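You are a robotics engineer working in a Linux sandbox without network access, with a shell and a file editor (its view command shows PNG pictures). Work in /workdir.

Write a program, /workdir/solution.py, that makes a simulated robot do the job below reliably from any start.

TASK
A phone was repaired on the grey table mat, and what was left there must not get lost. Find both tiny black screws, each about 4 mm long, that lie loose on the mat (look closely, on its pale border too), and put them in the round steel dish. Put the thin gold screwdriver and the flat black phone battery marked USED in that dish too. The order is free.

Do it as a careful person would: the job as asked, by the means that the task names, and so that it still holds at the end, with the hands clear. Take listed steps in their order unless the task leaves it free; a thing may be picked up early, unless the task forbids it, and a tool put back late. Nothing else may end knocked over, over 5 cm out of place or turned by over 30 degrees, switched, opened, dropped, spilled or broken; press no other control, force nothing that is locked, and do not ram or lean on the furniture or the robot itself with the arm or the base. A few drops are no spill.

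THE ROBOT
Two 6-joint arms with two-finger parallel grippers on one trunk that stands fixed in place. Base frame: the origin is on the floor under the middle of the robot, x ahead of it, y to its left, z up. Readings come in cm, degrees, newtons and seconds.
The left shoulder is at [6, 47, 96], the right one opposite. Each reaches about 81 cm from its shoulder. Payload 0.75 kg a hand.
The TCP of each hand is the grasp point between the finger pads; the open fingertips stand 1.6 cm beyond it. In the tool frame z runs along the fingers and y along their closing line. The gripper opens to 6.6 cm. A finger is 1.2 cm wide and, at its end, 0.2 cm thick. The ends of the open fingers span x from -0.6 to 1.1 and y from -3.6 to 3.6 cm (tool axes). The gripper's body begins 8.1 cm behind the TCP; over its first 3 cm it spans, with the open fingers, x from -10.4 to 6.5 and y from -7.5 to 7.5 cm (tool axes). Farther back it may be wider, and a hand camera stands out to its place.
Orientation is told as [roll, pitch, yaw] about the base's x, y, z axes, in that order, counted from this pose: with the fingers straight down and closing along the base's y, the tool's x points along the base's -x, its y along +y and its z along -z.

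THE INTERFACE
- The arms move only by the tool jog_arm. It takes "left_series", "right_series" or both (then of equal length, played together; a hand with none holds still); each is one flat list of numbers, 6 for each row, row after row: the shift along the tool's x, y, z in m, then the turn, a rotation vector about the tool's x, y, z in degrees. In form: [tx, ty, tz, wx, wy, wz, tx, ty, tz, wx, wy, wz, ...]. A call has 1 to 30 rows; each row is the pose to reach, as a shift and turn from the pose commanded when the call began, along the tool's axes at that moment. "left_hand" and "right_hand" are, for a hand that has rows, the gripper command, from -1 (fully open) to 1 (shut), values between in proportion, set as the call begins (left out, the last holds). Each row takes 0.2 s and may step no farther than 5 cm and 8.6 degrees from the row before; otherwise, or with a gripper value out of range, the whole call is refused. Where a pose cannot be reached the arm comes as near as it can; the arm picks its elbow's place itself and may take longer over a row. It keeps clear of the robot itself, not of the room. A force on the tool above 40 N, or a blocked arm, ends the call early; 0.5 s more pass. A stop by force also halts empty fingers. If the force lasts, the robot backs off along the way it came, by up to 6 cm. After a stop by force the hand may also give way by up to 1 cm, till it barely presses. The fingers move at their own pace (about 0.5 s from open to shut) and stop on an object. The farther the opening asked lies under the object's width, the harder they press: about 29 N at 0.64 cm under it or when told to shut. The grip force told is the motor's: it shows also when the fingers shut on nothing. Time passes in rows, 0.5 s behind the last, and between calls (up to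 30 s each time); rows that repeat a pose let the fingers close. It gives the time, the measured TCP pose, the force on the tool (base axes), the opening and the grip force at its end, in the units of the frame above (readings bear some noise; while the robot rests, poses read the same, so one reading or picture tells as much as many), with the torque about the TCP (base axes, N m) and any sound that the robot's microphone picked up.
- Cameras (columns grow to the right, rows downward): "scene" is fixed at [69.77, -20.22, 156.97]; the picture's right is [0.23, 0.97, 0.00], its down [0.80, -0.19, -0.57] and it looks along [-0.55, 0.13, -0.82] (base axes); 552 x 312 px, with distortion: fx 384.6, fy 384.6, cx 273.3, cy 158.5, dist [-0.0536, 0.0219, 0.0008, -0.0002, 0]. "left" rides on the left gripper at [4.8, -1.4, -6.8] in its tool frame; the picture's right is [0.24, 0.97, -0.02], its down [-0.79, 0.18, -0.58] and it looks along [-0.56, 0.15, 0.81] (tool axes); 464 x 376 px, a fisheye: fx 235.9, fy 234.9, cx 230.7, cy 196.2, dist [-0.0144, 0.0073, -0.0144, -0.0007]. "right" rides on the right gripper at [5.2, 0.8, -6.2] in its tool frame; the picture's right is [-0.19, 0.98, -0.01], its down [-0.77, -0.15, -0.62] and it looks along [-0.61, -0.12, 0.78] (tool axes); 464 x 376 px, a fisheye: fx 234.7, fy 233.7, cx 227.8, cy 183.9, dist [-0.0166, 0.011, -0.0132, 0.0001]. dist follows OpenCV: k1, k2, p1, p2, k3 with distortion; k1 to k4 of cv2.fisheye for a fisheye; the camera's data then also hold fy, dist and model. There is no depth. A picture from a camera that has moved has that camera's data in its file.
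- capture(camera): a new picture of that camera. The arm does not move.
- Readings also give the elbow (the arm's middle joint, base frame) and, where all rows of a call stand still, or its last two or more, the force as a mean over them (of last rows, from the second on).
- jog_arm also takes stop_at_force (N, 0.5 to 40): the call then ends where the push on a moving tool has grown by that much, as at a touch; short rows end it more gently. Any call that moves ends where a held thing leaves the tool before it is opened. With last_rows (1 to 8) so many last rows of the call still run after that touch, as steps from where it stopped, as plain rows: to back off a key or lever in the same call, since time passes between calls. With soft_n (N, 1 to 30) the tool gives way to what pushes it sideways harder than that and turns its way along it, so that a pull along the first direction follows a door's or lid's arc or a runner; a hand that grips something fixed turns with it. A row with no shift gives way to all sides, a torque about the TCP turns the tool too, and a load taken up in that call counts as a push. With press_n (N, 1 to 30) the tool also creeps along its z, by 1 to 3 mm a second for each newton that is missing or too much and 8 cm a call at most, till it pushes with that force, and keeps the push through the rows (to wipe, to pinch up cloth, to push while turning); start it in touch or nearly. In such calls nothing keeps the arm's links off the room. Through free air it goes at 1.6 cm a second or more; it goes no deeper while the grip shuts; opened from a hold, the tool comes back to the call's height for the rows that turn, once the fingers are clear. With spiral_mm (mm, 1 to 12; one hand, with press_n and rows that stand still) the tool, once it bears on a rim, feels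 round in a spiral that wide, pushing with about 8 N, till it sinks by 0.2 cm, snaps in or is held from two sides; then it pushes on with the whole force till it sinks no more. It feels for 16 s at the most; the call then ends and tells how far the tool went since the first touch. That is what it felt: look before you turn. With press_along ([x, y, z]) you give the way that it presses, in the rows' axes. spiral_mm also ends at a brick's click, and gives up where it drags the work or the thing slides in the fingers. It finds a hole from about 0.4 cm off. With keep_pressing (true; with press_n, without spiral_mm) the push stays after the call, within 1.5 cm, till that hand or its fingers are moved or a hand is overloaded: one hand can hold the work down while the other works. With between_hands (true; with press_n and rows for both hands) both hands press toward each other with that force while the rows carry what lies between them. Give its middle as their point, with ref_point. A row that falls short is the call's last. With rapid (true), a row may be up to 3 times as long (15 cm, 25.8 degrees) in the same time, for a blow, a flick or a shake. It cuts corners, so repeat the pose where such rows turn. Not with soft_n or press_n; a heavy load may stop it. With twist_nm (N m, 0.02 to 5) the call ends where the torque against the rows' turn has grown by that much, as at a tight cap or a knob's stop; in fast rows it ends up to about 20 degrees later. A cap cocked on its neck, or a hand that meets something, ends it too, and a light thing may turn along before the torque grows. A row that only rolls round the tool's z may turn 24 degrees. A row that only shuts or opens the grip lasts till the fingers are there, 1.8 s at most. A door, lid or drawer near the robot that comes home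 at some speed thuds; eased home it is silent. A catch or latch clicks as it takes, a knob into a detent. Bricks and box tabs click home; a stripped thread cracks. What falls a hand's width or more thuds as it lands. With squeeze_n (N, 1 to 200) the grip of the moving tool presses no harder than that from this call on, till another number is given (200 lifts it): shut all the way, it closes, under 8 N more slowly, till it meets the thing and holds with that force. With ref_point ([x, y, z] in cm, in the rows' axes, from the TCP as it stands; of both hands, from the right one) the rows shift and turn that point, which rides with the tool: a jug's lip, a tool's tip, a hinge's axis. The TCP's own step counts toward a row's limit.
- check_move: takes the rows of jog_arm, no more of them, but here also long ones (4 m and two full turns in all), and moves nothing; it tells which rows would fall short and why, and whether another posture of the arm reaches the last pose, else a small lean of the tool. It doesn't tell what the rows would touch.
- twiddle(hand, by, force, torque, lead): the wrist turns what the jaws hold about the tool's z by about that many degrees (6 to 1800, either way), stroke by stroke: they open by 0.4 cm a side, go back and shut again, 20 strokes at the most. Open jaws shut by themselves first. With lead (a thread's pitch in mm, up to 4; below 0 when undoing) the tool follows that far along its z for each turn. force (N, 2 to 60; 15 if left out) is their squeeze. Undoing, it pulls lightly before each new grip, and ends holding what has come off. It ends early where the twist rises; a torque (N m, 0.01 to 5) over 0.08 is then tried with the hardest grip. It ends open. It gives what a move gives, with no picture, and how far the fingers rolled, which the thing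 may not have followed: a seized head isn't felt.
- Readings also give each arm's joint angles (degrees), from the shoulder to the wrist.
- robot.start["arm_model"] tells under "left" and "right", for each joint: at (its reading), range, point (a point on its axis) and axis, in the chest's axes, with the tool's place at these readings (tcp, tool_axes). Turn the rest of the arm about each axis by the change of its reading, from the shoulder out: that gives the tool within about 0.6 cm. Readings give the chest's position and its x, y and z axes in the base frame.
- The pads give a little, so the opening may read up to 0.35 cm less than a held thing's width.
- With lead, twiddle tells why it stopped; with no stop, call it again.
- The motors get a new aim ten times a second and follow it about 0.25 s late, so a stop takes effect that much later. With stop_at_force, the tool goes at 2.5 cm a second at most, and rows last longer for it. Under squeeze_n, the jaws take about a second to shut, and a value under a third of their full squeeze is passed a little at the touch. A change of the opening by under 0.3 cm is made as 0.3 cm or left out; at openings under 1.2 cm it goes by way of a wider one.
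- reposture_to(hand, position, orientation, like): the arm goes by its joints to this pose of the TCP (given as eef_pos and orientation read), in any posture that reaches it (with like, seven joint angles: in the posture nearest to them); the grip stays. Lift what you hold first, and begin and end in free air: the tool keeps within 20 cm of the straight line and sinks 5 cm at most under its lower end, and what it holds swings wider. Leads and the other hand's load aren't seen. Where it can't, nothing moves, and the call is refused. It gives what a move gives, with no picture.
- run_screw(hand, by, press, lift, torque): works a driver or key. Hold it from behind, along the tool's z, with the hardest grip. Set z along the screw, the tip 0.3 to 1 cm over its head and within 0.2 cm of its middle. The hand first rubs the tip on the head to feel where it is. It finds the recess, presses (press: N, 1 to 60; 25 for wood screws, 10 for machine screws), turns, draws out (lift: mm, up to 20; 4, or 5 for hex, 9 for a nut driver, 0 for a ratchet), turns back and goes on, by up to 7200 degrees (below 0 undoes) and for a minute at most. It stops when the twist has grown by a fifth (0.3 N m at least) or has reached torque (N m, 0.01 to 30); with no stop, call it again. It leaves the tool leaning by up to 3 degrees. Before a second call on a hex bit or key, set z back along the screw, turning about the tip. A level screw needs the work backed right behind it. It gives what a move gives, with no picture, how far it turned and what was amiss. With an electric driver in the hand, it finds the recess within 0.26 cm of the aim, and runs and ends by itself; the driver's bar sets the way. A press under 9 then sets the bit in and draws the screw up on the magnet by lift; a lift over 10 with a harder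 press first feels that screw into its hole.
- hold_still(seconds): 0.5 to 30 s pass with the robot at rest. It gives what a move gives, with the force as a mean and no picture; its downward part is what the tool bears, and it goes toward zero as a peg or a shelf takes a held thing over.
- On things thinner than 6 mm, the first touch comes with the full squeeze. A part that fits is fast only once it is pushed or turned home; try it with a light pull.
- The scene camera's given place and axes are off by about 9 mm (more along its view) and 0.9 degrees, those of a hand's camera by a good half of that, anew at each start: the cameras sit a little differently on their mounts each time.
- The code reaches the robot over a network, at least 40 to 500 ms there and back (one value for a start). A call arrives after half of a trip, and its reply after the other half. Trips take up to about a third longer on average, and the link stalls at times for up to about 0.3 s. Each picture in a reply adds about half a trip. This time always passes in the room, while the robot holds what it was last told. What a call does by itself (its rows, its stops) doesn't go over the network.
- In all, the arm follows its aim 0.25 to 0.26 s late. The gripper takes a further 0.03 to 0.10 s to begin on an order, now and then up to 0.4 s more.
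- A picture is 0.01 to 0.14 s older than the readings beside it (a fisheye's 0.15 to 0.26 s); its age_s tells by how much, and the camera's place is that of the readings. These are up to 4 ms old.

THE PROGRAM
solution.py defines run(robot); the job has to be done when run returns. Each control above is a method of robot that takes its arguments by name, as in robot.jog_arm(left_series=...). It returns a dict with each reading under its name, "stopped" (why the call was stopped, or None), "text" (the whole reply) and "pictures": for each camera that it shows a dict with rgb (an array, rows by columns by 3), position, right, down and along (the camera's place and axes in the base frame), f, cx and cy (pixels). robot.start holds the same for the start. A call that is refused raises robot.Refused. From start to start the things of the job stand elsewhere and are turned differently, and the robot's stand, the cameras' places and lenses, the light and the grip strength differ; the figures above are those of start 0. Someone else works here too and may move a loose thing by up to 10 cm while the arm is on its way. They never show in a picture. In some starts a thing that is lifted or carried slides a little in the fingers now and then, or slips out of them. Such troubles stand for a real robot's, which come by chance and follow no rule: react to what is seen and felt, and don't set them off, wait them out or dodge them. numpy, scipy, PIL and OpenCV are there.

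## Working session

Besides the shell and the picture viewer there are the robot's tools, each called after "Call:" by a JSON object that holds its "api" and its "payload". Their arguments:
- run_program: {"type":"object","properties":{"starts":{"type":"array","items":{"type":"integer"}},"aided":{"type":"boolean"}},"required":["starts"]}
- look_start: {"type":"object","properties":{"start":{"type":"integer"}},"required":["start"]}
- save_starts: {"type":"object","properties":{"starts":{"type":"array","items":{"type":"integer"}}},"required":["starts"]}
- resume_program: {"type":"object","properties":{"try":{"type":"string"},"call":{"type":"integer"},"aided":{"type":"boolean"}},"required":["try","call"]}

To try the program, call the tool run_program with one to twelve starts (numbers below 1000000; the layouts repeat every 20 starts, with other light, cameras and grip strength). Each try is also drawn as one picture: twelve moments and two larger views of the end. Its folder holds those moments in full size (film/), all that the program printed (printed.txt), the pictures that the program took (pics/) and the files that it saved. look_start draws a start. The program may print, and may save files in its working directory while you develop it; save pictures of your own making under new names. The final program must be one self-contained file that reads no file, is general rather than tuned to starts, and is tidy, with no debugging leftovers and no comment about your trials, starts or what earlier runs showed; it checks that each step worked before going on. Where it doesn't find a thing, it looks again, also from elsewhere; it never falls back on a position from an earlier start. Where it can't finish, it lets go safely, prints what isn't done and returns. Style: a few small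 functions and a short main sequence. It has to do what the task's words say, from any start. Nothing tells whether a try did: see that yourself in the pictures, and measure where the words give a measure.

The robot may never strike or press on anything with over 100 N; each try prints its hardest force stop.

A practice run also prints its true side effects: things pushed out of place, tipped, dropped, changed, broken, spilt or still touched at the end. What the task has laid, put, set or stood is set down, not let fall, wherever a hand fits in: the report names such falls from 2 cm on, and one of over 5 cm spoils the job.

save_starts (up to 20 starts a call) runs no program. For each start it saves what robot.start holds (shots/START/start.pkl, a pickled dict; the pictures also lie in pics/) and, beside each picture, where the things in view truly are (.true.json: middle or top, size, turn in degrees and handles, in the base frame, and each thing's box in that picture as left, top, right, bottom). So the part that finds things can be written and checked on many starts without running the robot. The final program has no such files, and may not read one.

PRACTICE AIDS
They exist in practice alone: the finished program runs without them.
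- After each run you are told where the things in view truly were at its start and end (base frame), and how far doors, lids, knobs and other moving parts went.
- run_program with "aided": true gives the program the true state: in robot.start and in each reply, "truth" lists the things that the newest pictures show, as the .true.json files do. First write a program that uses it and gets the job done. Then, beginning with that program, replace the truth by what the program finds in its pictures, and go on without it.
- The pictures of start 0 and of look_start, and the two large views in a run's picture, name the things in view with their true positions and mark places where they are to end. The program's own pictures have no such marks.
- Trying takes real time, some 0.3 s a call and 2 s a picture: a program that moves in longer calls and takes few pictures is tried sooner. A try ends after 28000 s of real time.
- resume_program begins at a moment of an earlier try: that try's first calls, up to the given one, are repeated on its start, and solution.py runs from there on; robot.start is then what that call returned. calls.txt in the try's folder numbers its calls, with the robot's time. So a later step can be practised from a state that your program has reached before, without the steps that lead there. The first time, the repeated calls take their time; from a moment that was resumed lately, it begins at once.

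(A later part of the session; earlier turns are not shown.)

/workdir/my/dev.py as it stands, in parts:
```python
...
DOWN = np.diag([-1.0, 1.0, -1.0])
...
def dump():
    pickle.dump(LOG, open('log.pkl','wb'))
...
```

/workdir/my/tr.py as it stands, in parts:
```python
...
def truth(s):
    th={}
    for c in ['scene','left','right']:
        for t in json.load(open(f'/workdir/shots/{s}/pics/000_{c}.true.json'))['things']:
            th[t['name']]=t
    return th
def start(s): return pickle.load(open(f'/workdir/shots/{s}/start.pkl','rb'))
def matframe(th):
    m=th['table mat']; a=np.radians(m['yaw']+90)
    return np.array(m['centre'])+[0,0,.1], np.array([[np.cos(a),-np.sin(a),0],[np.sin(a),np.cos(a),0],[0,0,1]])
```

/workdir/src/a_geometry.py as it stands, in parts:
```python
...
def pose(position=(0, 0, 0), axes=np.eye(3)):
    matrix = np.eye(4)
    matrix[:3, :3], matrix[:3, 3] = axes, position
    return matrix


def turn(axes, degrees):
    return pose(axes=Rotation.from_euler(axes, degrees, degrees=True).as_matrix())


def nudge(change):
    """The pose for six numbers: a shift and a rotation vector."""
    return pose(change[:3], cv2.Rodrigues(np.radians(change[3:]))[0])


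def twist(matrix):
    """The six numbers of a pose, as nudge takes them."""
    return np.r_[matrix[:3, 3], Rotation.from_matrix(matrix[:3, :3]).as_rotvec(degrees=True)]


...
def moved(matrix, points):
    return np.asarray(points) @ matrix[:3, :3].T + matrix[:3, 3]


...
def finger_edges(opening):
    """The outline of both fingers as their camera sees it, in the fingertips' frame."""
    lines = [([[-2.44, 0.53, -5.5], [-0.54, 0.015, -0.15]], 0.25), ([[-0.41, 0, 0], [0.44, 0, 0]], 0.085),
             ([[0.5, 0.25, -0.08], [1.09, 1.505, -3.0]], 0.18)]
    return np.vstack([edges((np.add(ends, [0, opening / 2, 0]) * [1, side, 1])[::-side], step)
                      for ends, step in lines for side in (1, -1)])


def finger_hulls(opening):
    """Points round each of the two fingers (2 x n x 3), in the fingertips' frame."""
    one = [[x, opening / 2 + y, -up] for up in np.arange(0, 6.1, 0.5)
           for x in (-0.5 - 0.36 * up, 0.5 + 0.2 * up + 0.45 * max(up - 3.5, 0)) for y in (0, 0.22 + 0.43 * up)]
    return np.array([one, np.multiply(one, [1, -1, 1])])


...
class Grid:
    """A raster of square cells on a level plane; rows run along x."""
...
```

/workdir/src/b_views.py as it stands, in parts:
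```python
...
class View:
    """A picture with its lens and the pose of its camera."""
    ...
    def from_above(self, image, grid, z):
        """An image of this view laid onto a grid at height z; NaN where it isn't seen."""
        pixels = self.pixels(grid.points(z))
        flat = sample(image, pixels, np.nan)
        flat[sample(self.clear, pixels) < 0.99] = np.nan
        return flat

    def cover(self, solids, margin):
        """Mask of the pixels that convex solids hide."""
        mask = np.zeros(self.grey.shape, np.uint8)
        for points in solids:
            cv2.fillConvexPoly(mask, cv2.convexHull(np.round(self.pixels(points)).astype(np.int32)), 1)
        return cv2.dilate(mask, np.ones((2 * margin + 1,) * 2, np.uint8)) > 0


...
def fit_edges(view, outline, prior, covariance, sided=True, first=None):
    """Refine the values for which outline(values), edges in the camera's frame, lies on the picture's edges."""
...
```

```bash
cd /workdir; cat > src/c_hand.py <<'EOF'
# ---------------------------------------------------------------- arms

JOINTS = [0, 1, 3, 4, 5, 6]       # the third of the seven readings is no joint
FRICTION = np.array([0.16, 1.1, 0.45, 0.15, 0.2, 0.2])    # degrees by which a moving joint trails its command
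SAG = np.array([0, -0.5, 0, 0, 0, 0])
LEAST_ELBOW = 22.0
ERROR_SIZES = np.array([1.2] * 3 + [2.5] * 3 + [0.5, 0.8, 0.8, 1.5, 1.5, 2.0] + [0.4] * 3 + [0.5] * 3)
ERROR_DRIFT = np.array([0.0] * 12 + [0.03] * 3 + [0.06] * 3)


class Trouble(Exception):
    """A step did not work."""


def solve(forward, target, joints):
    """Joint angles near the given ones for which forward gives the target pose, or None."""
    for _ in range(40):
        back = inv(forward(joints))
        error = twist(back @ target)
        if np.abs(error).max() < 1e-3:
            return (joints + 180) % 360 - 180
        effect = np.array([twist(back @ forward(joints + step)) / 0.01 for step in 0.01 * np.eye(6)]).T
        step = np.linalg.lstsq(effect, error, rcond=None)[0]
        joints = joints + step * min(1, 15 / np.abs(step[:5]).max())
    return None


class Hand:
    """An arm with its gripper and camera. Each picture of the mat teaches it the errors of its readings."""

    def __init__(self, robot, side):
        self.robot, self.side, self.mat = robot, side, np.eye(4)
        model, chest = robot.start["arm_model"][side], np.array(robot.start["chest position"])
        self.home, self.limits, self.axes = (np.array(model[key])[JOINTS] for key in ("at", "range", "axis"))
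        self.pivots = np.array(model["point"])[JOINTS] + chest
        self.home_pose = pose(model["tcp"] + chest, Rotation.from_matrix(np.transpose(model["tool_axes"])).as_matrix())
        self.mount = inv(self.home_pose) @ View(robot.start["pictures"][side]).told
        self.errors, self.doubt = np.zeros(18), np.diag(ERROR_SIZES ** 2)    # of the base, the joints and the camera
        self.fingers = inv(self.mount) @ TIPS                                # the fingertips in the camera's frame
        self.aim = self.home.copy()
        self.read(robot.start)

    def forward(self, joints):
        """The TCP in the base frame, as the robot would read it."""
        result = np.eye(4)
        for axis, pivot, angle in zip(self.axes, self.pivots, np.radians(joints - self.home)):
            rotation = cv2.Rodrigues(axis * angle)[0]
            result = result @ pose(pivot - rotation @ pivot, rotation)
        return result @ self.home_pose

    def camera(self, joints, errors):
        return nudge(errors[:6]) @ inv(self.mat) @ self.forward(joints + errors[6:12]) @ self.mount @ nudge(errors[12:])

    def tips(self, joints=None):
        """The true pose of the fingertips over the mat."""
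        return self.camera(self.joints if joints is None else joints, self.errors) @ self.fingers

    def shoulder(self):
        return moved(inv(self.mat), self.pivots[1])

    def joints_for(self, tips):
        """Joint angles that bring the fingertips to this pose, or None if it is out of reach."""
        if norm(moved(tips, [0, 0, -21.6]) - self.shoulder()) > 60:
            return None
        joints = solve(self.tips, tips, self.joints)
        if joints is None or joints[2] < LEAST_ELBOW:
            return None
        return joints if np.all((joints > self.limits[:, 0] + 3) & (joints < self.limits[:, 1] - 3)) else None

    def read(self, reply):
        def reading(name):
            return np.array(reply[f"{self.side}_{name}"], float)
        told = pose(reading("eef_pos")) @ turn("xyz", reading("orientation")) @ DOWN
        self.joints = solve(self.forward, told, reading("joint angles")[JOINTS])
        self.opening, self.push = float(reading("opening")), reading("ft_force")[2]

    def look(self):
        """A new picture, with the camera's true pose."""
        view = View(self.robot.capture(camera=self.side)["pictures"][self.side])
        self.joints = solve(self.forward, view.told @ inv(self.mount), self.joints)
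        view.pose = self.camera(self.joints, self.errors)
        rows, columns = np.indices(view.grey.shape)
        hulls = moved(self.tips(), finger_hulls(self.opening))
        view.clear[view.cover([hull[i:i + 8] for hull in hulls for i in range(0, len(hull) - 4, 4)], 4)] = 0
        view.clear[np.hypot(columns - view.lens["cx"], rows - view.lens["cy"]) > 0.92 * view.lens["f"]] = 0
        unsure = self.doubt[3, 3] >= ERROR_SIZES[3] ** 2
        firsts = self.errors + np.random.default_rng(0).normal(0, 0.6 * ERROR_SIZES, (12 * unsure, 18))
        fit = max((fit_edges(view, lambda x: moved(inv(self.camera(self.joints, x)), PRINT), self.errors,
                             self.doubt + np.diag(ERROR_DRIFT ** 2), first=first) for first in [self.errors, *firsts]),
                  key=lambda fit: fit.matched.sum())
        view.matched = fit.matched.sum()
        if view.matched > (140 if unsure else 30):
            self.errors, self.doubt = fit.values, fit.covariance
        view.pose = self.camera(self.joints, self.errors)
        return view

    def find_fingers(self, view):
        """Measure where the fingers stand before the camera. Tells whether their outline was found."""
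        bare, outline = View(view.lens), finger_edges(self.opening)
        told, sizes = inv(self.mount) @ TIPS, np.array([0.5] * 3 + [0.35] * 3)
        fit = max((fit_edges(bare, lambda x: moved(nudge(x) @ told, outline), np.zeros(6), np.diag(sizes ** 2),
                             first=first) for first in np.random.default_rng(0).normal(0, 0.7 * sizes, (10, 6))),
                  key=lambda fit: fit.matched.sum())
        ends = [fit.matched[(outline[:, 0, 2] == 0) & (outline[:, 0, 1] * side > 0)].sum() for side in (1, -1)]
        if fit.matched.sum() < 60 or min(ends) < 5:
            return False
        self.fingers = nudge(fit.values) @ told
        return True

EOF
cat > my/replay.py <<'EOF'
import glob,pickle,tr,time
exec(''.join(open(f).read() for f in sorted(glob.glob('/workdir/src/*.py'))))
np.set_printoptions(suppress=True,linewidth=200)
class Fake:
    def __init__(s,start): s.start=start
    def capture(s,camera): return {'pictures':{camera:s.pic}}
def survey_views(s,verbose=False):
    st=tr.start(s); c,R=tr.matframe(tr.truth(s)); rb=Fake(st)
    L=pickle.load(open(f'/workdir/runs/005_start{s}/log.pkl','rb')); H={}; V=[]
    for l in L:
        k=l['side']
        if k not in H:
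            h=H[k]=Hand(rb,k); h.mat=pose(c,R); rb.pic=st['pictures'][k]; v=h.look(); ok=h.find_fingers(v); v.tag='start'; V.append(v)
            if verbose: print(k,ok,v.matched,end=': ')
        h=H[k]; h.read(l['r']); rb.pic=l['pic']; before=h.tips(); v=h.look(); v.tag=l['tag']; V.append(v)
        if verbose: print(v.matched,'%.2f'%norm(twist(inv(before)@h.tips())[:3]),end=', ')
    S={tuple(t['centre']) for l in L for t in l['truth'] if t['name']=='tiny screw'}
    return V,(np.array(list(S)).reshape(-1,3)-c)@R
SS=[1,2,3,4,5,6,7,8,9,12,13,16]
def load():
    D=pickle.load(open('/workdir/my/views.pkl','rb')); out={}
    for s,(V,S) in D.items():
        W=[]
        for d in V:
            v=View(d['lens']); v.pose=d['pose']; v.clear=d['clear'].astype(np.float32); v.tag=d['tag']; W.append(v)
        out[s]=(W,S)
    return out
def save(name,im): cv2.imwrite('/workdir/my/'+name,np.clip(np.nan_to_num(im),0,255).astype(np.uint8)[...,::-1] if im.ndim==3 else np.clip(np.nan_to_num(im),0,255).astype(np.uint8))
def tile(T,n):
    T=list(T)+[T[0]*0]*(-len(T)%n); return np.vstack([np.hstack(T[i:i+n]) for i in range(0,len(T),n)])
if __name__=='__main__':
    D={}
    for s in SS:
        V,S=survey_views(s,True); print()
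        D[s]=([dict(lens=v.lens,pose=v.pose,clear=v.clear>0,tag=v.tag) for v in V],S)
    pickle.dump(D,open('views.pkl','wb'))
    T=[];U=[];W=[]
    for s,(V,S) in load().items():
        th=tr.truth(s); c,R=tr.matframe(th)
        for n,half,z,out in (('used phone battery',5,.35,T),('precision screwdriver',7,.45,U),('steel parts dish',10,4.2,W)):
            p=(np.array(th[n]['centre'])-c)@R; g=Grid(p[:2]-half,p[:2]+half-1e-6,half/60)
            ims=[v.from_above(v.rgb,g,z) for v in V]
            out.append(min(zip(ims,V),key=lambda a:np.isnan(a[0]).mean()*60+norm(a[1].pose[:3,3]-p))[0])
    save('a.png',tile(T+U+W,12))
EOF
cd my; time python3 replay.py
```

```text
left True 273: 188 0.60, 124 0.18, 114 0.07, 63 0.03, 63 0.12, 111 0.06, 108 0.02, right True 232: 139 0.22, 93 0.18, 82 0.07, 51 0.12, 69 0.08, 121 0.03, 103 0.05, 45 0.05, 149 0.06, 82 0.04, 
left True 298: 204 0.40, 149 0.33, 60 0.07, 109 0.06, 116 0.06, 251 0.06, 159 0.05, right False 171: 119 0.63, 82 0.14, 65 0.08, 153 0.07, 135 0.09, 83 0.06, 17 0.05, 
left False 319: 63 0.69, 82 0.19, 199 0.15, 179 0.19, 162 0.04, 123 0.09, 80 0.07, 57 0.06, 47 0.03, 93 0.12, 100 0.02, right True 243: 123 0.45, 70 0.40, 49 0.06, 94 0.12, 37 0.06, 121 0.06, 78 0.03, 
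left True 285: 24 0.04, 157 1.12, 170 0.20, 141 0.08, 112 0.08, 63 0.12, 46 0.04, 78 0.03, 100 0.08, right True 162: 114 0.25, 83 0.18, 55 0.13, 114 0.02, 71 0.06, 118 0.05, 62 0.05, 
left False 292: 169 1.21, 160 0.12, 134 0.10, 92 0.06, 62 0.12, 49 0.12, 82 0.06, 92 0.05, 108 0.05, 63 0.01, right True 196: 130 0.88, 91 0.08, 63 0.08, 52 0.10, 131 0.02, 71 0.03, 
left True 214: 128 0.32, 72 0.30, 85 0.09, 62 0.12, 47 0.10, 77 0.02, 105 0.07, right True 194: 132 0.60, 86 0.05, 137 0.26, 
left True 252: 163 0.13, 98 0.29, 48 0.08, 74 0.10, 93 0.02, right True 168: 121 0.47, 87 0.38, 56 0.05, 74 0.32, 87 0.02, 78 0.03, 30 0.03, 
left False 226: 31 0.78, 159 0.09, 171 0.05, 95 0.03, 92 0.03, 55 0.08, 39 0.06, 62 0.07, 85 0.12, 137 0.09, 102 0.05, right True 191: 126 0.36, 87 0.15, 65 0.07, 110 0.09, 54 0.07, 
left True 245: 202 0.31, 101 0.19, 101 0.07, 48 0.08, 55 0.08, 85 0.03, 113 0.11, right False 183: 130 0.64, 83 0.31, 89 0.07, 80 0.07, 123 0.10, 136 0.10, 69 0.05, 
right True 189: 128 0.33, 86 0.15, 65 0.12, 92 0.38, 77 0.12, 123 0.06, 197 0.09, 103 0.08, 124 0.08, 61 0.05, 141 0.02, 67 0.06, 
left True 251: 199 0.24, 105 0.35, 89 0.06, 58 0.04, 48 0.08, 71 0.04, 95 0.06, right True 246: 123 0.14, 83 0.22, 63 0.02, 50 0.15, 63 0.42, 126 0.08, 130 0.05, 69 0.04, 77 0.12, 17 0.10, 
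left False 268: 136 0.78, 73 0.14, 166 0.09, 166 0.08, 160 0.05, 127 0.11, 48 0.09, 83 0.03, 104 0.06, 156 0.16, 85 0.06, 144 0.07, 126 0.07, 
real	0m24.816s
user	0m24.067s
sys	0m0.884s
```

View /workdir/my/a.png

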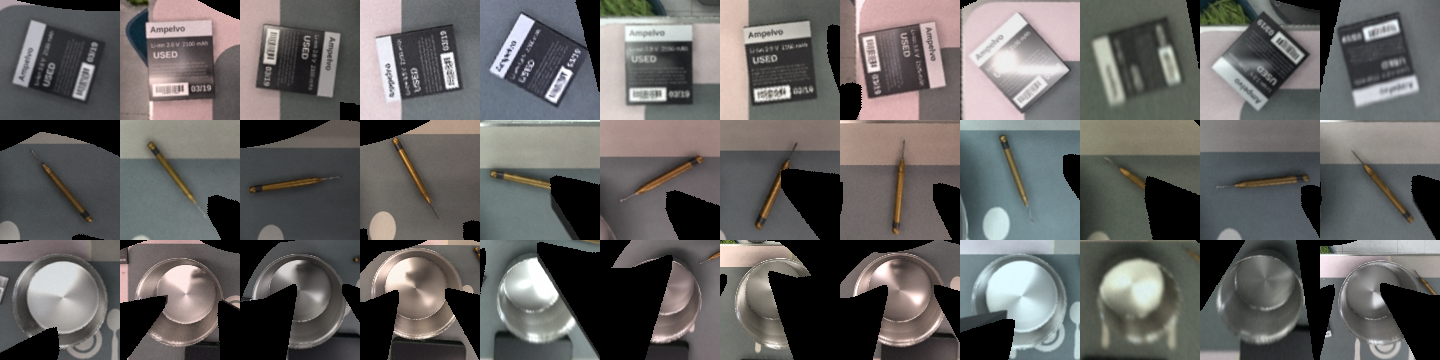

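```bash
cd /workdir && ls -la . src my runs | head -100
```

```text
.:
total 44
drwxr-xr-x  8 agent agent 4096 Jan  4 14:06 .
drwxr-xr-x 22 root  root  4096 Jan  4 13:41 ..
drwxr-xr-x  2 agent agent 4096 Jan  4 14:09 my
drwxr-xr-x  2 agent agent 4096 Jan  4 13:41 pics
drwxr-xr-x 19 agent agent 4096 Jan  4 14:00 runs
drwxr-xr-x 42 agent agent 4096 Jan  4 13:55 shots
-rw-r--r--  1 agent agent 5173 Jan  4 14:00 solution.py
drwxr-xr-x  2 agent agent 4096 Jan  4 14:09 src
drwxr-xr-x  3 agent agent 4096 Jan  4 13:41 start0

my:
total 191108
drwxr-xr-x 2 agent agent      4096 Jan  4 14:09 .
drwxr-xr-x 8 agent agent      4096 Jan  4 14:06 ..
-rw-r--r-- 1 agent agent    722359 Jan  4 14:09 a.png
-rw-r--r-- 1 agent agent    601529 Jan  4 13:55 b.png
-rw-r--r-- 1 agent agent      1906 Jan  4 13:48 base.py
-rw-r--r-- 1 agent agent  26892213 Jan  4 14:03 calib.pkl
-rw-r--r-- 1 agent agent      1143 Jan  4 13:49 cam.py
-rw-r--r-- 1 agent agent      4131 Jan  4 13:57 dev.py
-rw-r--r-- 1 agent agent      1837 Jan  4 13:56 find0.py
-rw-r--r-- 1 agent agent      3999 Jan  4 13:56 fit0.py
-rw-r--r-- 1 agent agent      1184 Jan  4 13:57 kin.py
-rw-r--r-- 1 agent agent   2559724 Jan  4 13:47 m_left0.png
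-rw-r--r-- 1 agent agent   2627068 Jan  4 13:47 m_left1.png
-rw-r--r-- 1 agent agent   2824842 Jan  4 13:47 m_right0.png
-rw-r--r-- 1 agent agent   2772831 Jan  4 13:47 m_right1.png
-rw-r--r-- 1 agent agent   2708577 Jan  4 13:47 m_scene0.png
-rw-r--r-- 1 agent agent   2740754 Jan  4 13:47 m_scene1.png
-rw-r--r-- 1 agent agent  13516928 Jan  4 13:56 mat.npy
-rw-r--r-- 1 agent agent      2374 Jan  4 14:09 replay.py
-rw-r--r-- 1 agent agent      1422 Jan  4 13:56 t1.py
-rw-r--r-- 1 agent agent       602 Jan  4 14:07 t10.py
-rw-r--r-- 1 agent agent       901 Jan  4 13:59 t2.py
-rw-r--r-- 1 agent agent      1326 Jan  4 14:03 t3.py
-rw-r--r-- 1 agent agent       591 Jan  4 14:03 t4.py
-rw-r--r-- 1 agent agent      1177 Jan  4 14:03 t5.py
-rw-r--r-- 1 agent agent       857 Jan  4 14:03 t6.py
-rw-r--r-- 1 agent agent      3963 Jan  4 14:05 t7.py
-rw-r--r-- 1 agent agent       646 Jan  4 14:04 t8.py
-rw-r--r-- 1 agent agent       482 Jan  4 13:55 tr.py
-rw-r--r-- 1 agent agent 137618797 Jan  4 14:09 views.pkl

runs:
total 76
drwxr-xr-x 19 agent agent 4096 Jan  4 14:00 .
drwxr-xr-x  8 agent agent 4096 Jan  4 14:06 ..
drwxr-xr-x  3 agent agent 4096 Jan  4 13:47 002_start1
drwxr-xr-x  4 agent agent 4096 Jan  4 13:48 003_start0
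drwxr-xr-x  4 agent agent 4096 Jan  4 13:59 005_start1
drwxr-xr-x  4 agent agent 4096 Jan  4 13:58 005_start12
drwxr-xr-x  4 agent agent 4096 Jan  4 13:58 005_start13
drwxr-xr-x  4 agent agent 4096 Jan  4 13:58 005_start16
drwxr-xr-x  4 agent agent 4096 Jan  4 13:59 005_start2
drwxr-xr-x  4 agent agent 4096 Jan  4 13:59 005_start3
drwxr-xr-x  4 agent agent 4096 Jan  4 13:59 005_start4
drwxr-xr-x  4 agent agent 4096 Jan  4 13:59 005_start5
drwxr-xr-x  4 agent agent 4096 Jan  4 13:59 005_start6
drwxr-xr-x  4 agent agent 4096 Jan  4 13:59 005_start7
drwxr-xr-x  4 agent agent 4096 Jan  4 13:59 005_start8
drwxr-xr-x  4 agent agent 4096 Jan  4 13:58 005_start9
drwxr-xr-x  4 agent agent 4096 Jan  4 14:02 006_start1
drwxr-xr-x  4 agent agent 4096 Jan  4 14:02 006_start13
drwxr-xr-x  4 agent agent 4096 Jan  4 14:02 006_start19

src:
total 32
drwxr-xr-x 2 agent agent 4096 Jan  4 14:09 .
drwxr-xr-x 8 agent agent 4096 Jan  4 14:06 ..
-rw-r--r-- 1 agent agent 4598 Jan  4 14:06 a_geometry.py
-rw-r--r-- 1 agent agent 7938 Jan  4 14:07 b_views.py
-rw-r--r-- 1 agent agent 5889 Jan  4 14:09 c_hand.py
```

```bash
cd /workdir && cat src/a_geometry.py src/b_views.py
```

```text
"""Put two tiny screws, a used battery and a screwdriver from a table mat into a steel dish.

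The print on the mat tells where each picture was truly taken, and the outline of the fingers tells
where they truly stand before their camera. So all work is done in the mat's frame: cm and degrees,
origin in the middle of its top, x across it, y along it, z up. Poses are 4 x 4 matrices.
"""
from collections import namedtuple
from itertools import product

import cv2
import numpy as np
from numpy.linalg import inv, norm
from scipy import fft, ndimage
from scipy.spatial.transform import Rotation

TABLE_HEIGHTS = (77.0, 72.0, 82.0)      # first guesses only; the height is measured
MAT, PANEL = (19.5, 29.7), (14.25, 24.7)  # half sizes of the mat and of its grey panel
FULL_OPENING = 6.6


# ---------------------------------------------------------------- geometry

def pose(position=(0, 0, 0), axes=np.eye(3)):
    matrix = np.eye(4)
    matrix[:3, :3], matrix[:3, 3] = axes, position
    return matrix


def turn(axes, degrees):
    return pose(axes=Rotation.from_euler(axes, degrees, degrees=True).as_matrix())


def nudge(change):
    """The pose for six numbers: a shift and a rotation vector."""
    return pose(change[:3], cv2.Rodrigues(np.radians(change[3:]))[0])


def twist(matrix):
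    """The six numbers of a pose, as nudge takes them."""
    return np.r_[matrix[:3, 3], Rotation.from_matrix(matrix[:3, :3]).as_rotvec(degrees=True)]


def lying(place, height=0.0):
    """The pose of something level at (x, y, yaw)."""
    return nudge([place[0], place[1], height, 0, 0, place[2]])


def raised(matrix, height):
    return pose([0, 0, height]) @ matrix


def moved(matrix, points):
    return np.asarray(points) @ matrix[:3, :3].T + matrix[:3, 3]


def edges(corners, step):
    """Short pieces (n x 2 x 3) along a line of corners; seen by a camera, the paler side is on their right."""
    corners = np.asarray(corners, float)
    run = np.r_[0, np.cumsum(norm(np.diff(corners, axis=0), axis=1))]
    at = np.arange(step / 2, run[-1] - 0.02, step)[:, None] + [0, 0.02]
    return np.dstack([np.interp(at, run, column) for column in corners.T])


def oval(x, y, half_x, half_y, z=0.0, step=0.4):
    angle = np.radians(np.arange(0, 361, 2))
    return edges(np.c_[x + half_x * np.cos(angle), y + half_y * np.sin(angle), z + 0 * angle], step)


def oblong(half_x, half_y, radius, z=0.0, step=0.4):
    angle = np.radians(np.arange(0.5, 361))
    rays = np.c_[np.cos(angle), np.sin(angle)]
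    return edges(np.c_[np.sign(rays) * [half_x - radius, half_y - radius] + radius * rays, z + 0 * angle], step)


def mat_print():
    """Edges of the mat's print: the grey panel and, on it, a plate, a spoon and a fork's handle."""
    bowl = oval(-2.88, 5.66, 2.16, -1.62)
    handles = [edges([[2.9 + 1.6 * side, y - side * half, 0], [2.9 - 1.6 * side, y - side * half, 0]], 0.4)
               for y, half in ((5.69, 0.6), (-6.96, 0.55)) for side in (1, -1)]
    return np.vstack([oblong(*PANEL, 2.3), oval(1.03, -0.5, 3.66, -3.68), bowl[bowl[:, 0, 0] < -1.2], *handles])


def finger_edges(opening):
    """The outline of both fingers as their camera sees it, in the fingertips' frame."""
    lines = [([[-2.44, 0.53, -5.5], [-0.54, 0.015, -0.15]], 0.25), ([[-0.41, 0, 0], [0.44, 0, 0]], 0.085),
             ([[0.5, 0.25, -0.08], [1.09, 1.505, -3.0]], 0.18)]
    return np.vstack([edges((np.add(ends, [0, opening / 2, 0]) * [1, side, 1])[::-side], step)
                      for ends, step in lines for side in (1, -1)])


def finger_hulls(opening):
    """Points round each of the two fingers (2 x n x 3), in the fingertips' frame."""
    one = [[x, opening / 2 + y, -up] for up in np.arange(0, 6.1, 0.5)
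           for x in (-0.5 - 0.36 * up, 0.5 + 0.2 * up + 0.45 * max(up - 3.5, 0)) for y in (0, 0.22 + 0.43 * up)]
    return np.array([one, np.multiply(one, [1, -1, 1])])


PRINT = mat_print()
DOWN = turn("y", 180)            # fingers straight down
TIPS = pose([0.37, 0, 1.66])     # the middle between the fingers' ends, from the TCP


class Grid:
    """A raster of square cells on a level plane; rows run along x."""

    def __init__(self, low, high, cell):
        self.low, self.cell = np.array(low, float), cell
        self.xy = np.dstack(np.meshgrid(*(np.arange(a, b, cell) for a, b in zip(low, high)), indexing="ij"))
        self.shape = self.xy.shape[:2]

    def points(self, z):
        return np.dstack([self.xy, np.full(self.shape, z)])

    def peak(self, values):
        at = np.unravel_index(np.argmax(values), self.shape)
        return values[at], self.xy[at]


# ---------------------------------------------------------------- pictures

def blurred(image, sigma):
    return cv2.GaussianBlur(image.astype(np.float32), (0, 0), sigma)


def slopes(image):
    return np.dstack([cv2.Sobel(image, cv2.CV_32F, *order) / 8 for order in ((1, 0), (0, 1))])


def sample(image, pixels, outside=0.0, how=cv2.INTER_LINEAR):
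    return cv2.remap(image, pixels.astype(np.float32), None, how, borderValue=(outside,) * 4)


class View:
    """A picture with its lens and the pose of its camera."""

    def __init__(self, picture):
        self.lens = picture
        self.rgb = np.asarray(picture["rgb"], np.float32)
        self.grey = blurred(self.rgb @ [0.5, 0.25, 0.25], 0.8)
        axes = np.c_[picture["right"], picture["down"], picture["along"]]
        self.told = self.pose = pose(picture["position"], Rotation.from_matrix(axes).as_matrix())
        self.clear = np.ones(self.grey.shape, np.float32)    # 0 where the hand or the lens mount hides the room

    def image_of(self, points):
        """Pixels of points in the camera's own frame; far outside the picture where the lens doesn't reach."""
        x, y, z = np.moveaxis(points, -1, 0)
        k, off_axis = self.lens["dist"], np.hypot(x, y) + 1e-9
        angle = np.arctan2(off_axis, z)
        if self.lens["model"] == "fisheye":
            radius, limit = angle * np.polyval([k[3], k[2], k[1], k[0], 1], angle ** 2), 1.4
        else:
            radius, limit = np.tan(angle) * np.polyval([k[4], k[1], k[0], 1], np.tan(angle) ** 2), 0.95
        scale = np.where(angle < limit, radius, 4.0) / off_axis
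        return np.stack([self.lens["cx"] + self.lens["f"] * x * scale,
                         self.lens["cy"] + self.lens["fy"] * y * scale], axis=-1)

    def pixels(self, points):
        return self.image_of(moved(inv(self.pose), points))

    def from_above(self, image, grid, z):
        """An image of this view laid onto a grid at height z; NaN where it isn't seen."""
        pixels = self.pixels(grid.points(z))
        flat = sample(image, pixels, np.nan)
        flat[sample(self.clear, pixels) < 0.99] = np.nan
        return flat

    def cover(self, solids, margin):
        """Mask of the pixels that convex solids hide."""
        mask = np.zeros(self.grey.shape, np.uint8)
        for points in solids:
            cv2.fillConvexPoly(mask, cv2.convexHull(np.round(self.pixels(points)).astype(np.int32)), 1)
        return cv2.dilate(mask, np.ones((2 * margin + 1,) * 2, np.uint8)) > 0


def nearest_edges(view, pieces, reach, sided):
    """Look across each piece (in pixels) for a parallel edge. Gives the normals, the distances and which were found."""
    along = pieces[:, 1] - pieces[:, 0]
    along /= norm(along, axis=1, keepdims=True) + 1e-9
    normal = along[:, ::-1] * [-1, 1]
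    offsets = np.arange(-np.ceil(reach) - 1, np.ceil(reach) + 1.1, 0.5)
    pixels = pieces[:, :1] + offsets[:, None] * normal[:, None]
    slope = sample(slopes(view.grey), pixels, how=cv2.INTER_CUBIC)
    across, aslant = np.einsum("nok,nk->no", slope, normal), np.einsum("nok,nk->no", slope, along)
    across = across if sided else np.abs(across)
    contrast = across / (sample(view.grey, pixels) + 20) * (sample(view.clear, pixels) > 0.99)
    before, here, after = across[:, :-2], across[:, 1:-1], across[:, 2:]
    crest = ((contrast > 0.03) & (np.abs(aslant) < 0.35 * across))[:, 1:-1] & (here >= before) & (here > after)
    merit = crest * (np.minimum(contrast, 0.15) * np.exp(-(offsets / reach) ** 2))[:, 1:-1]
    best = np.arange(len(pieces)), merit.argmax(axis=1)
    fine = (before - after)[best] / np.minimum((before - 2 * here + after)[best], -1e-6) / 4
    return normal, offsets[best[1] + 1] + fine, merit[best] > 0


Fit = namedtuple("Fit", "values covariance matched")


def fit_edges(view, outline, prior, covariance, sided=True, first=None):
    """Refine the values for which outline(values), edges in the camera's frame, lies on the picture's edges."""
    values, firmness = np.array(prior if first is None else first, float), inv(covariance)
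    reach = None
    for _ in range(10):
        pieces = view.image_of(outline(values))
        shifts = np.dstack([(view.image_of(outline(values + step)[:, 0]) - pieces[:, 0]) / 0.01
                            for step in 0.01 * np.eye(len(values))])
        inside = sample(view.clear, pieces[:, :1])[:, 0] > 0
        if not inside.any():
            return Fit(np.array(prior, float), covariance, inside)
        if reach is None:
            doubt = np.sqrt(np.einsum("nki,ij,nkj->n", shifts[inside], covariance, shifts[inside]))
            reach = np.clip(1.5 * np.median(doubt), 4, 35)
        normal, gap, found = nearest_edges(view, pieces, reach, sided)
        effect, step = np.einsum("nk,nki->ni", normal, shifts) * inside[:, None], np.zeros(len(values))
        for scale in (reach, reach / 2, reach / 3):
            weight = found * inside / (scale * (1 + ((gap - effect @ step) / scale) ** 2)) ** 2
            total = effect.T * weight @ effect + firmness
            step = np.linalg.solve(total, effect.T @ (weight * gap) - firmness @ (values - prior))
        values, reach = values + step, max(0.7 * reach, 2)
    return Fit(values, inv(total), found & inside & (np.abs(gap - effect @ step) < 0.8))


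def edge_field(view, grid, z, order):
    """Directions of a view's edges on a grid, as complex numbers; order 2 forgets which side is the paler one."""
    flat = view.from_above(np.log(view.grey + 20), grid, z)
    slope = np.nan_to_num(slopes(flat)) @ [1j, 1]
    return np.minimum(np.abs(slope) / 0.1, 1) * np.exp(1j * order * np.angle(slope))


def match_outlines(field, grid, outlines, order):
    """For each outline, a map of how well it agrees with an edge field when centred on each cell."""
    size = [fft.next_fast_len(n + int(np.abs(outlines[0]).max() / grid.cell) + 8) for n in grid.shape]
    spectrum = fft.fft2(ndimage.gaussian_filter(field, 1.0), size)
    for outline in outlines:
        stencil = np.zeros(size, complex)
        normals = np.angle((outline[:, 1, :2] - outline[:, 0, :2]) @ [-1j, 1])
        np.add.at(stencil, tuple(np.round(outline[:, 0, :2] / grid.cell).astype(int).T), np.exp(1j * order * normals))
        yield fft.ifft2(spectrum * fft.fft2(stencil).conj()).real[:grid.shape[0], :grid.shape[1]] / len(outline)


def guess_mats(views, height):
    """The likeliest poses of the mat (base frame): by each view alone, and by all together."""
    grid, yaws = Grid((-10, -130), (130, 130), 0.7), range(0, 360, 4)
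    outlines = [moved(turn("z", yaw), PRINT) for yaw in yaws]
    fields = [edge_field(view, grid, height, 1) for view in views]
    for field in [*fields, ndimage.gaussian_filter(sum(fields), 1.2)]:
        peaks = [(*grid.peak(scores), yaw) for scores, yaw in zip(match_outlines(field, grid, outlines, 1), yaws)]
        for _ in range(3):
            _, xy, yaw = max(peaks, key=lambda peak: peak[0])
            peaks = [(score * (norm(other - xy) > 8), other, angle) for score, other, angle in peaks]
            yield from (lying([*xy, yaw + flip], height) for flip in (0, 180))


def find_mat(views):
    """The mat's pose in the base frame, on which the views agree best, or None."""
    doubt = np.diag([2.0, 2.0, 2.0, 2.0, 2.0, 4.0]) ** 2
    for height in TABLE_HEIGHTS:
        rated = []
        for guess in guess_mats(views, height):
            fits = [fit_edges(view, lambda x: moved(inv(view.told) @ guess @ nudge(x), PRINT), np.zeros(6), doubt)
                    for view in views]
            support = [max(fit.matched.sum() - 50, 1e-3) for fit in fits]
            change = np.average([fit.values for fit in fits], axis=0, weights=support)
            rated.append((sum(support), guess @ lying(change[[0, 1, 5]], change[2])))
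        support, mat = max(rated, key=lambda entry: entry[0])
        if support > 230:
            return mat
    return None
```

```bash
cd /workdir && cat src/c_hand.py && cat my/replay.py my/tr.py
```

```text
# ---------------------------------------------------------------- arms

JOINTS = [0, 1, 3, 4, 5, 6]       # the third of the seven readings is no joint
FRICTION = np.array([0.16, 1.1, 0.45, 0.15, 0.2, 0.2])    # degrees by which a moving joint trails its command
SAG = np.array([0, -0.5, 0, 0, 0, 0])
LEAST_ELBOW = 22.0
ERROR_SIZES = np.array([1.2] * 3 + [2.5] * 3 + [0.5, 0.8, 0.8, 1.5, 1.5, 2.0] + [0.4] * 3 + [0.5] * 3)
ERROR_DRIFT = np.array([0.0] * 12 + [0.03] * 3 + [0.06] * 3)


class Trouble(Exception):
    """A step did not work."""


def solve(forward, target, joints):
    """Joint angles near the given ones for which forward gives the target pose, or None."""
    for _ in range(40):
        back = inv(forward(joints))
        error = twist(back @ target)
        if np.abs(error).max() < 1e-3:
            return (joints + 180) % 360 - 180
        effect = np.array([twist(back @ forward(joints + step)) / 0.01 for step in 0.01 * np.eye(6)]).T
        step = np.linalg.lstsq(effect, error, rcond=None)[0]
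        joints = joints + step * min(1, 15 / np.abs(step[:5]).max())
    return None


class Hand:
    """An arm with its gripper and camera. Each picture of the mat teaches it the errors of its readings."""

    def __init__(self, robot, side):
        self.robot, self.side, self.mat = robot, side, np.eye(4)
        model, chest = robot.start["arm_model"][side], np.array(robot.start["chest position"])
        self.home, self.limits, self.axes = (np.array(model[key])[JOINTS] for key in ("at", "range", "axis"))
        self.pivots = np.array(model["point"])[JOINTS] + chest
        self.home_pose = pose(model["tcp"] + chest, Rotation.from_matrix(np.transpose(model["tool_axes"])).as_matrix())
        self.mount = inv(self.home_pose) @ View(robot.start["pictures"][side]).told
        self.errors, self.doubt = np.zeros(18), np.diag(ERROR_SIZES ** 2)    # of the base, the joints and the camera
        self.fingers = inv(self.mount) @ TIPS                                # the fingertips in the camera's frame
        self.aim = self.home.copy()
        self.read(robot.start)

    def forward(self, joints):
        """The TCP in the base frame, as the robot would read it."""
        result = np.eye(4)
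        for axis, pivot, angle in zip(self.axes, self.pivots, np.radians(joints - self.home)):
            rotation = cv2.Rodrigues(axis * angle)[0]
            result = result @ pose(pivot - rotation @ pivot, rotation)
        return result @ self.home_pose

    def camera(self, joints, errors):
        return nudge(errors[:6]) @ inv(self.mat) @ self.forward(joints + errors[6:12]) @ self.mount @ nudge(errors[12:])

    def tips(self, joints=None):
        """The true pose of the fingertips over the mat."""
        return self.camera(self.joints if joints is None else joints, self.errors) @ self.fingers

    def shoulder(self):
        return moved(inv(self.mat), self.pivots[1])

    def joints_for(self, tips):
        """Joint angles that bring the fingertips to this pose, or None if it is out of reach."""
        if norm(moved(tips, [0, 0, -21.6]) - self.shoulder()) > 60:
            return None
        joints = solve(self.tips, tips, self.joints)
        if joints is None or joints[2] < LEAST_ELBOW:
            return None
        return joints if np.all((joints > self.limits[:, 0] + 3) & (joints < self.limits[:, 1] - 3)) else None

    def read(self, reply):
        def reading(name):
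            return np.array(reply[f"{self.side}_{name}"], float)
        told = pose(reading("eef_pos")) @ turn("xyz", reading("orientation")) @ DOWN
        self.joints = solve(self.forward, told, reading("joint angles")[JOINTS])
        self.opening, self.push = float(reading("opening")), reading("ft_force")[2]

    def look(self):
        """A new picture, with the camera's true pose."""
        view = View(self.robot.capture(camera=self.side)["pictures"][self.side])
        self.joints = solve(self.forward, view.told @ inv(self.mount), self.joints)
        view.pose = self.camera(self.joints, self.errors)
        rows, columns = np.indices(view.grey.shape)
        hulls = moved(self.tips(), finger_hulls(self.opening))
        view.clear[view.cover([hull[i:i + 8] for hull in hulls for i in range(0, len(hull) - 4, 4)], 4)] = 0
        view.clear[np.hypot(columns - view.lens["cx"], rows - view.lens["cy"]) > 0.92 * view.lens["f"]] = 0
        unsure = self.doubt[3, 3] >= ERROR_SIZES[3] ** 2
        firsts = self.errors + np.random.default_rng(0).normal(0, 0.6 * ERROR_SIZES, (12 * unsure, 18))
        fit = max((fit_edges(view, lambda x: moved(inv(self.camera(self.joints, x)), PRINT), self.errors,
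                             self.doubt + np.diag(ERROR_DRIFT ** 2), first=first) for first in [self.errors, *firsts]),
                  key=lambda fit: fit.matched.sum())
        view.matched = fit.matched.sum()
        if view.matched > (140 if unsure else 30):
            self.errors, self.doubt = fit.values, fit.covariance
        view.pose = self.camera(self.joints, self.errors)
        return view

    def find_fingers(self, view):
        """Measure where the fingers stand before the camera. Tells whether their outline was found."""
        bare, outline = View(view.lens), finger_edges(self.opening)
        told, sizes = inv(self.mount) @ TIPS, np.array([0.5] * 3 + [0.35] * 3)
        fit = max((fit_edges(bare, lambda x: moved(nudge(x) @ told, outline), np.zeros(6), np.diag(sizes ** 2),
                             first=first) for first in np.random.default_rng(0).normal(0, 0.7 * sizes, (10, 6))),
                  key=lambda fit: fit.matched.sum())
        ends = [fit.matched[(outline[:, 0, 2] == 0) & (outline[:, 0, 1] * side > 0)].sum() for side in (1, -1)]
        if fit.matched.sum() < 60 or min(ends) < 5:
            return False
        self.fingers = nudge(fit.values) @ told
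        return True

import glob,pickle,tr,time
exec(''.join(open(f).read() for f in sorted(glob.glob('/workdir/src/*.py'))))
np.set_printoptions(suppress=True,linewidth=200)
class Fake:
    def __init__(s,start): s.start=start
    def capture(s,camera): return {'pictures':{camera:s.pic}}
def survey_views(s,verbose=False):
    st=tr.start(s); c,R=tr.matframe(tr.truth(s)); rb=Fake(st)
    L=pickle.load(open(f'/workdir/runs/005_start{s}/log.pkl','rb')); H={}; V=[]
    for l in L:
        k=l['side']
        if k not in H:
            h=H[k]=Hand(rb,k); h.mat=pose(c,R); rb.pic=st['pictures'][k]; v=h.look(); ok=h.find_fingers(v); v.tag='start'; V.append(v)
            if verbose: print(k,ok,v.matched,end=': ')
        h=H[k]; h.read(l['r']); rb.pic=l['pic']; before=h.tips(); v=h.look(); v.tag=l['tag']; V.append(v)
        if verbose: print(v.matched,'%.2f'%norm(twist(inv(before)@h.tips())[:3]),end=', ')
    S={tuple(t['centre']) for l in L for t in l['truth'] if t['name']=='tiny screw'}
    return V,(np.array(list(S)).reshape(-1,3)-c)@R
SS=[1,2,3,4,5,6,7,8,9,12,13,16]
def load():
    D=pickle.load(open('/workdir/my/views.pkl','rb')); out={}
    for s,(V,S) in D.items():
        W=[]
        for d in V:
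            v=View(d['lens']); v.pose=d['pose']; v.clear=d['clear'].astype(np.float32); v.tag=d['tag']; W.append(v)
        out[s]=(W,S)
    return out
def save(name,im): cv2.imwrite('/workdir/my/'+name,np.clip(np.nan_to_num(im),0,255).astype(np.uint8)[...,::-1] if im.ndim==3 else np.clip(np.nan_to_num(im),0,255).astype(np.uint8))
def tile(T,n):
    T=list(T)+[T[0]*0]*(-len(T)%n); return np.vstack([np.hstack(T[i:i+n]) for i in range(0,len(T),n)])
if __name__=='__main__':
    D={}
    for s in SS:
        V,S=survey_views(s,True); print()
        D[s]=([dict(lens=v.lens,pose=v.pose,clear=v.clear>0,tag=v.tag) for v in V],S)
    pickle.dump(D,open('views.pkl','wb'))
    T=[];U=[];W=[]
    for s,(V,S) in load().items():
        th=tr.truth(s); c,R=tr.matframe(th)
        for n,half,z,out in (('used phone battery',5,.35,T),('precision screwdriver',7,.45,U),('steel parts dish',10,4.2,W)):
            p=(np.array(th[n]['centre'])-c)@R; g=Grid(p[:2]-half,p[:2]+half-1e-6,half/60)
            ims=[v.from_above(v.rgb,g,z) for v in V]
            out.append(min(zip(ims,V),key=lambda a:np.isnan(a[0]).mean()*60+norm(a[1].pose[:3,3]-p))[0])
    save('a.png',tile(T+U+W,12))
import json,pickle,numpy as np
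def truth(s):
    th={}
    for c in ['scene','left','right']:
        for t in json.load(open(f'/workdir/shots/{s}/pics/000_{c}.true.json'))['things']:
            th[t['name']]=t
    return th
def start(s): return pickle.load(open(f'/workdir/shots/{s}/start.pkl','rb'))
def matframe(th):
    m=th['table mat']; a=np.radians(m['yaw']+90)
    return np.array(m['centre'])+[0,0,.1], np.array([[np.cos(a),-np.sin(a),0],[np.sin(a),np.cos(a),0],[0,0,1]])
```

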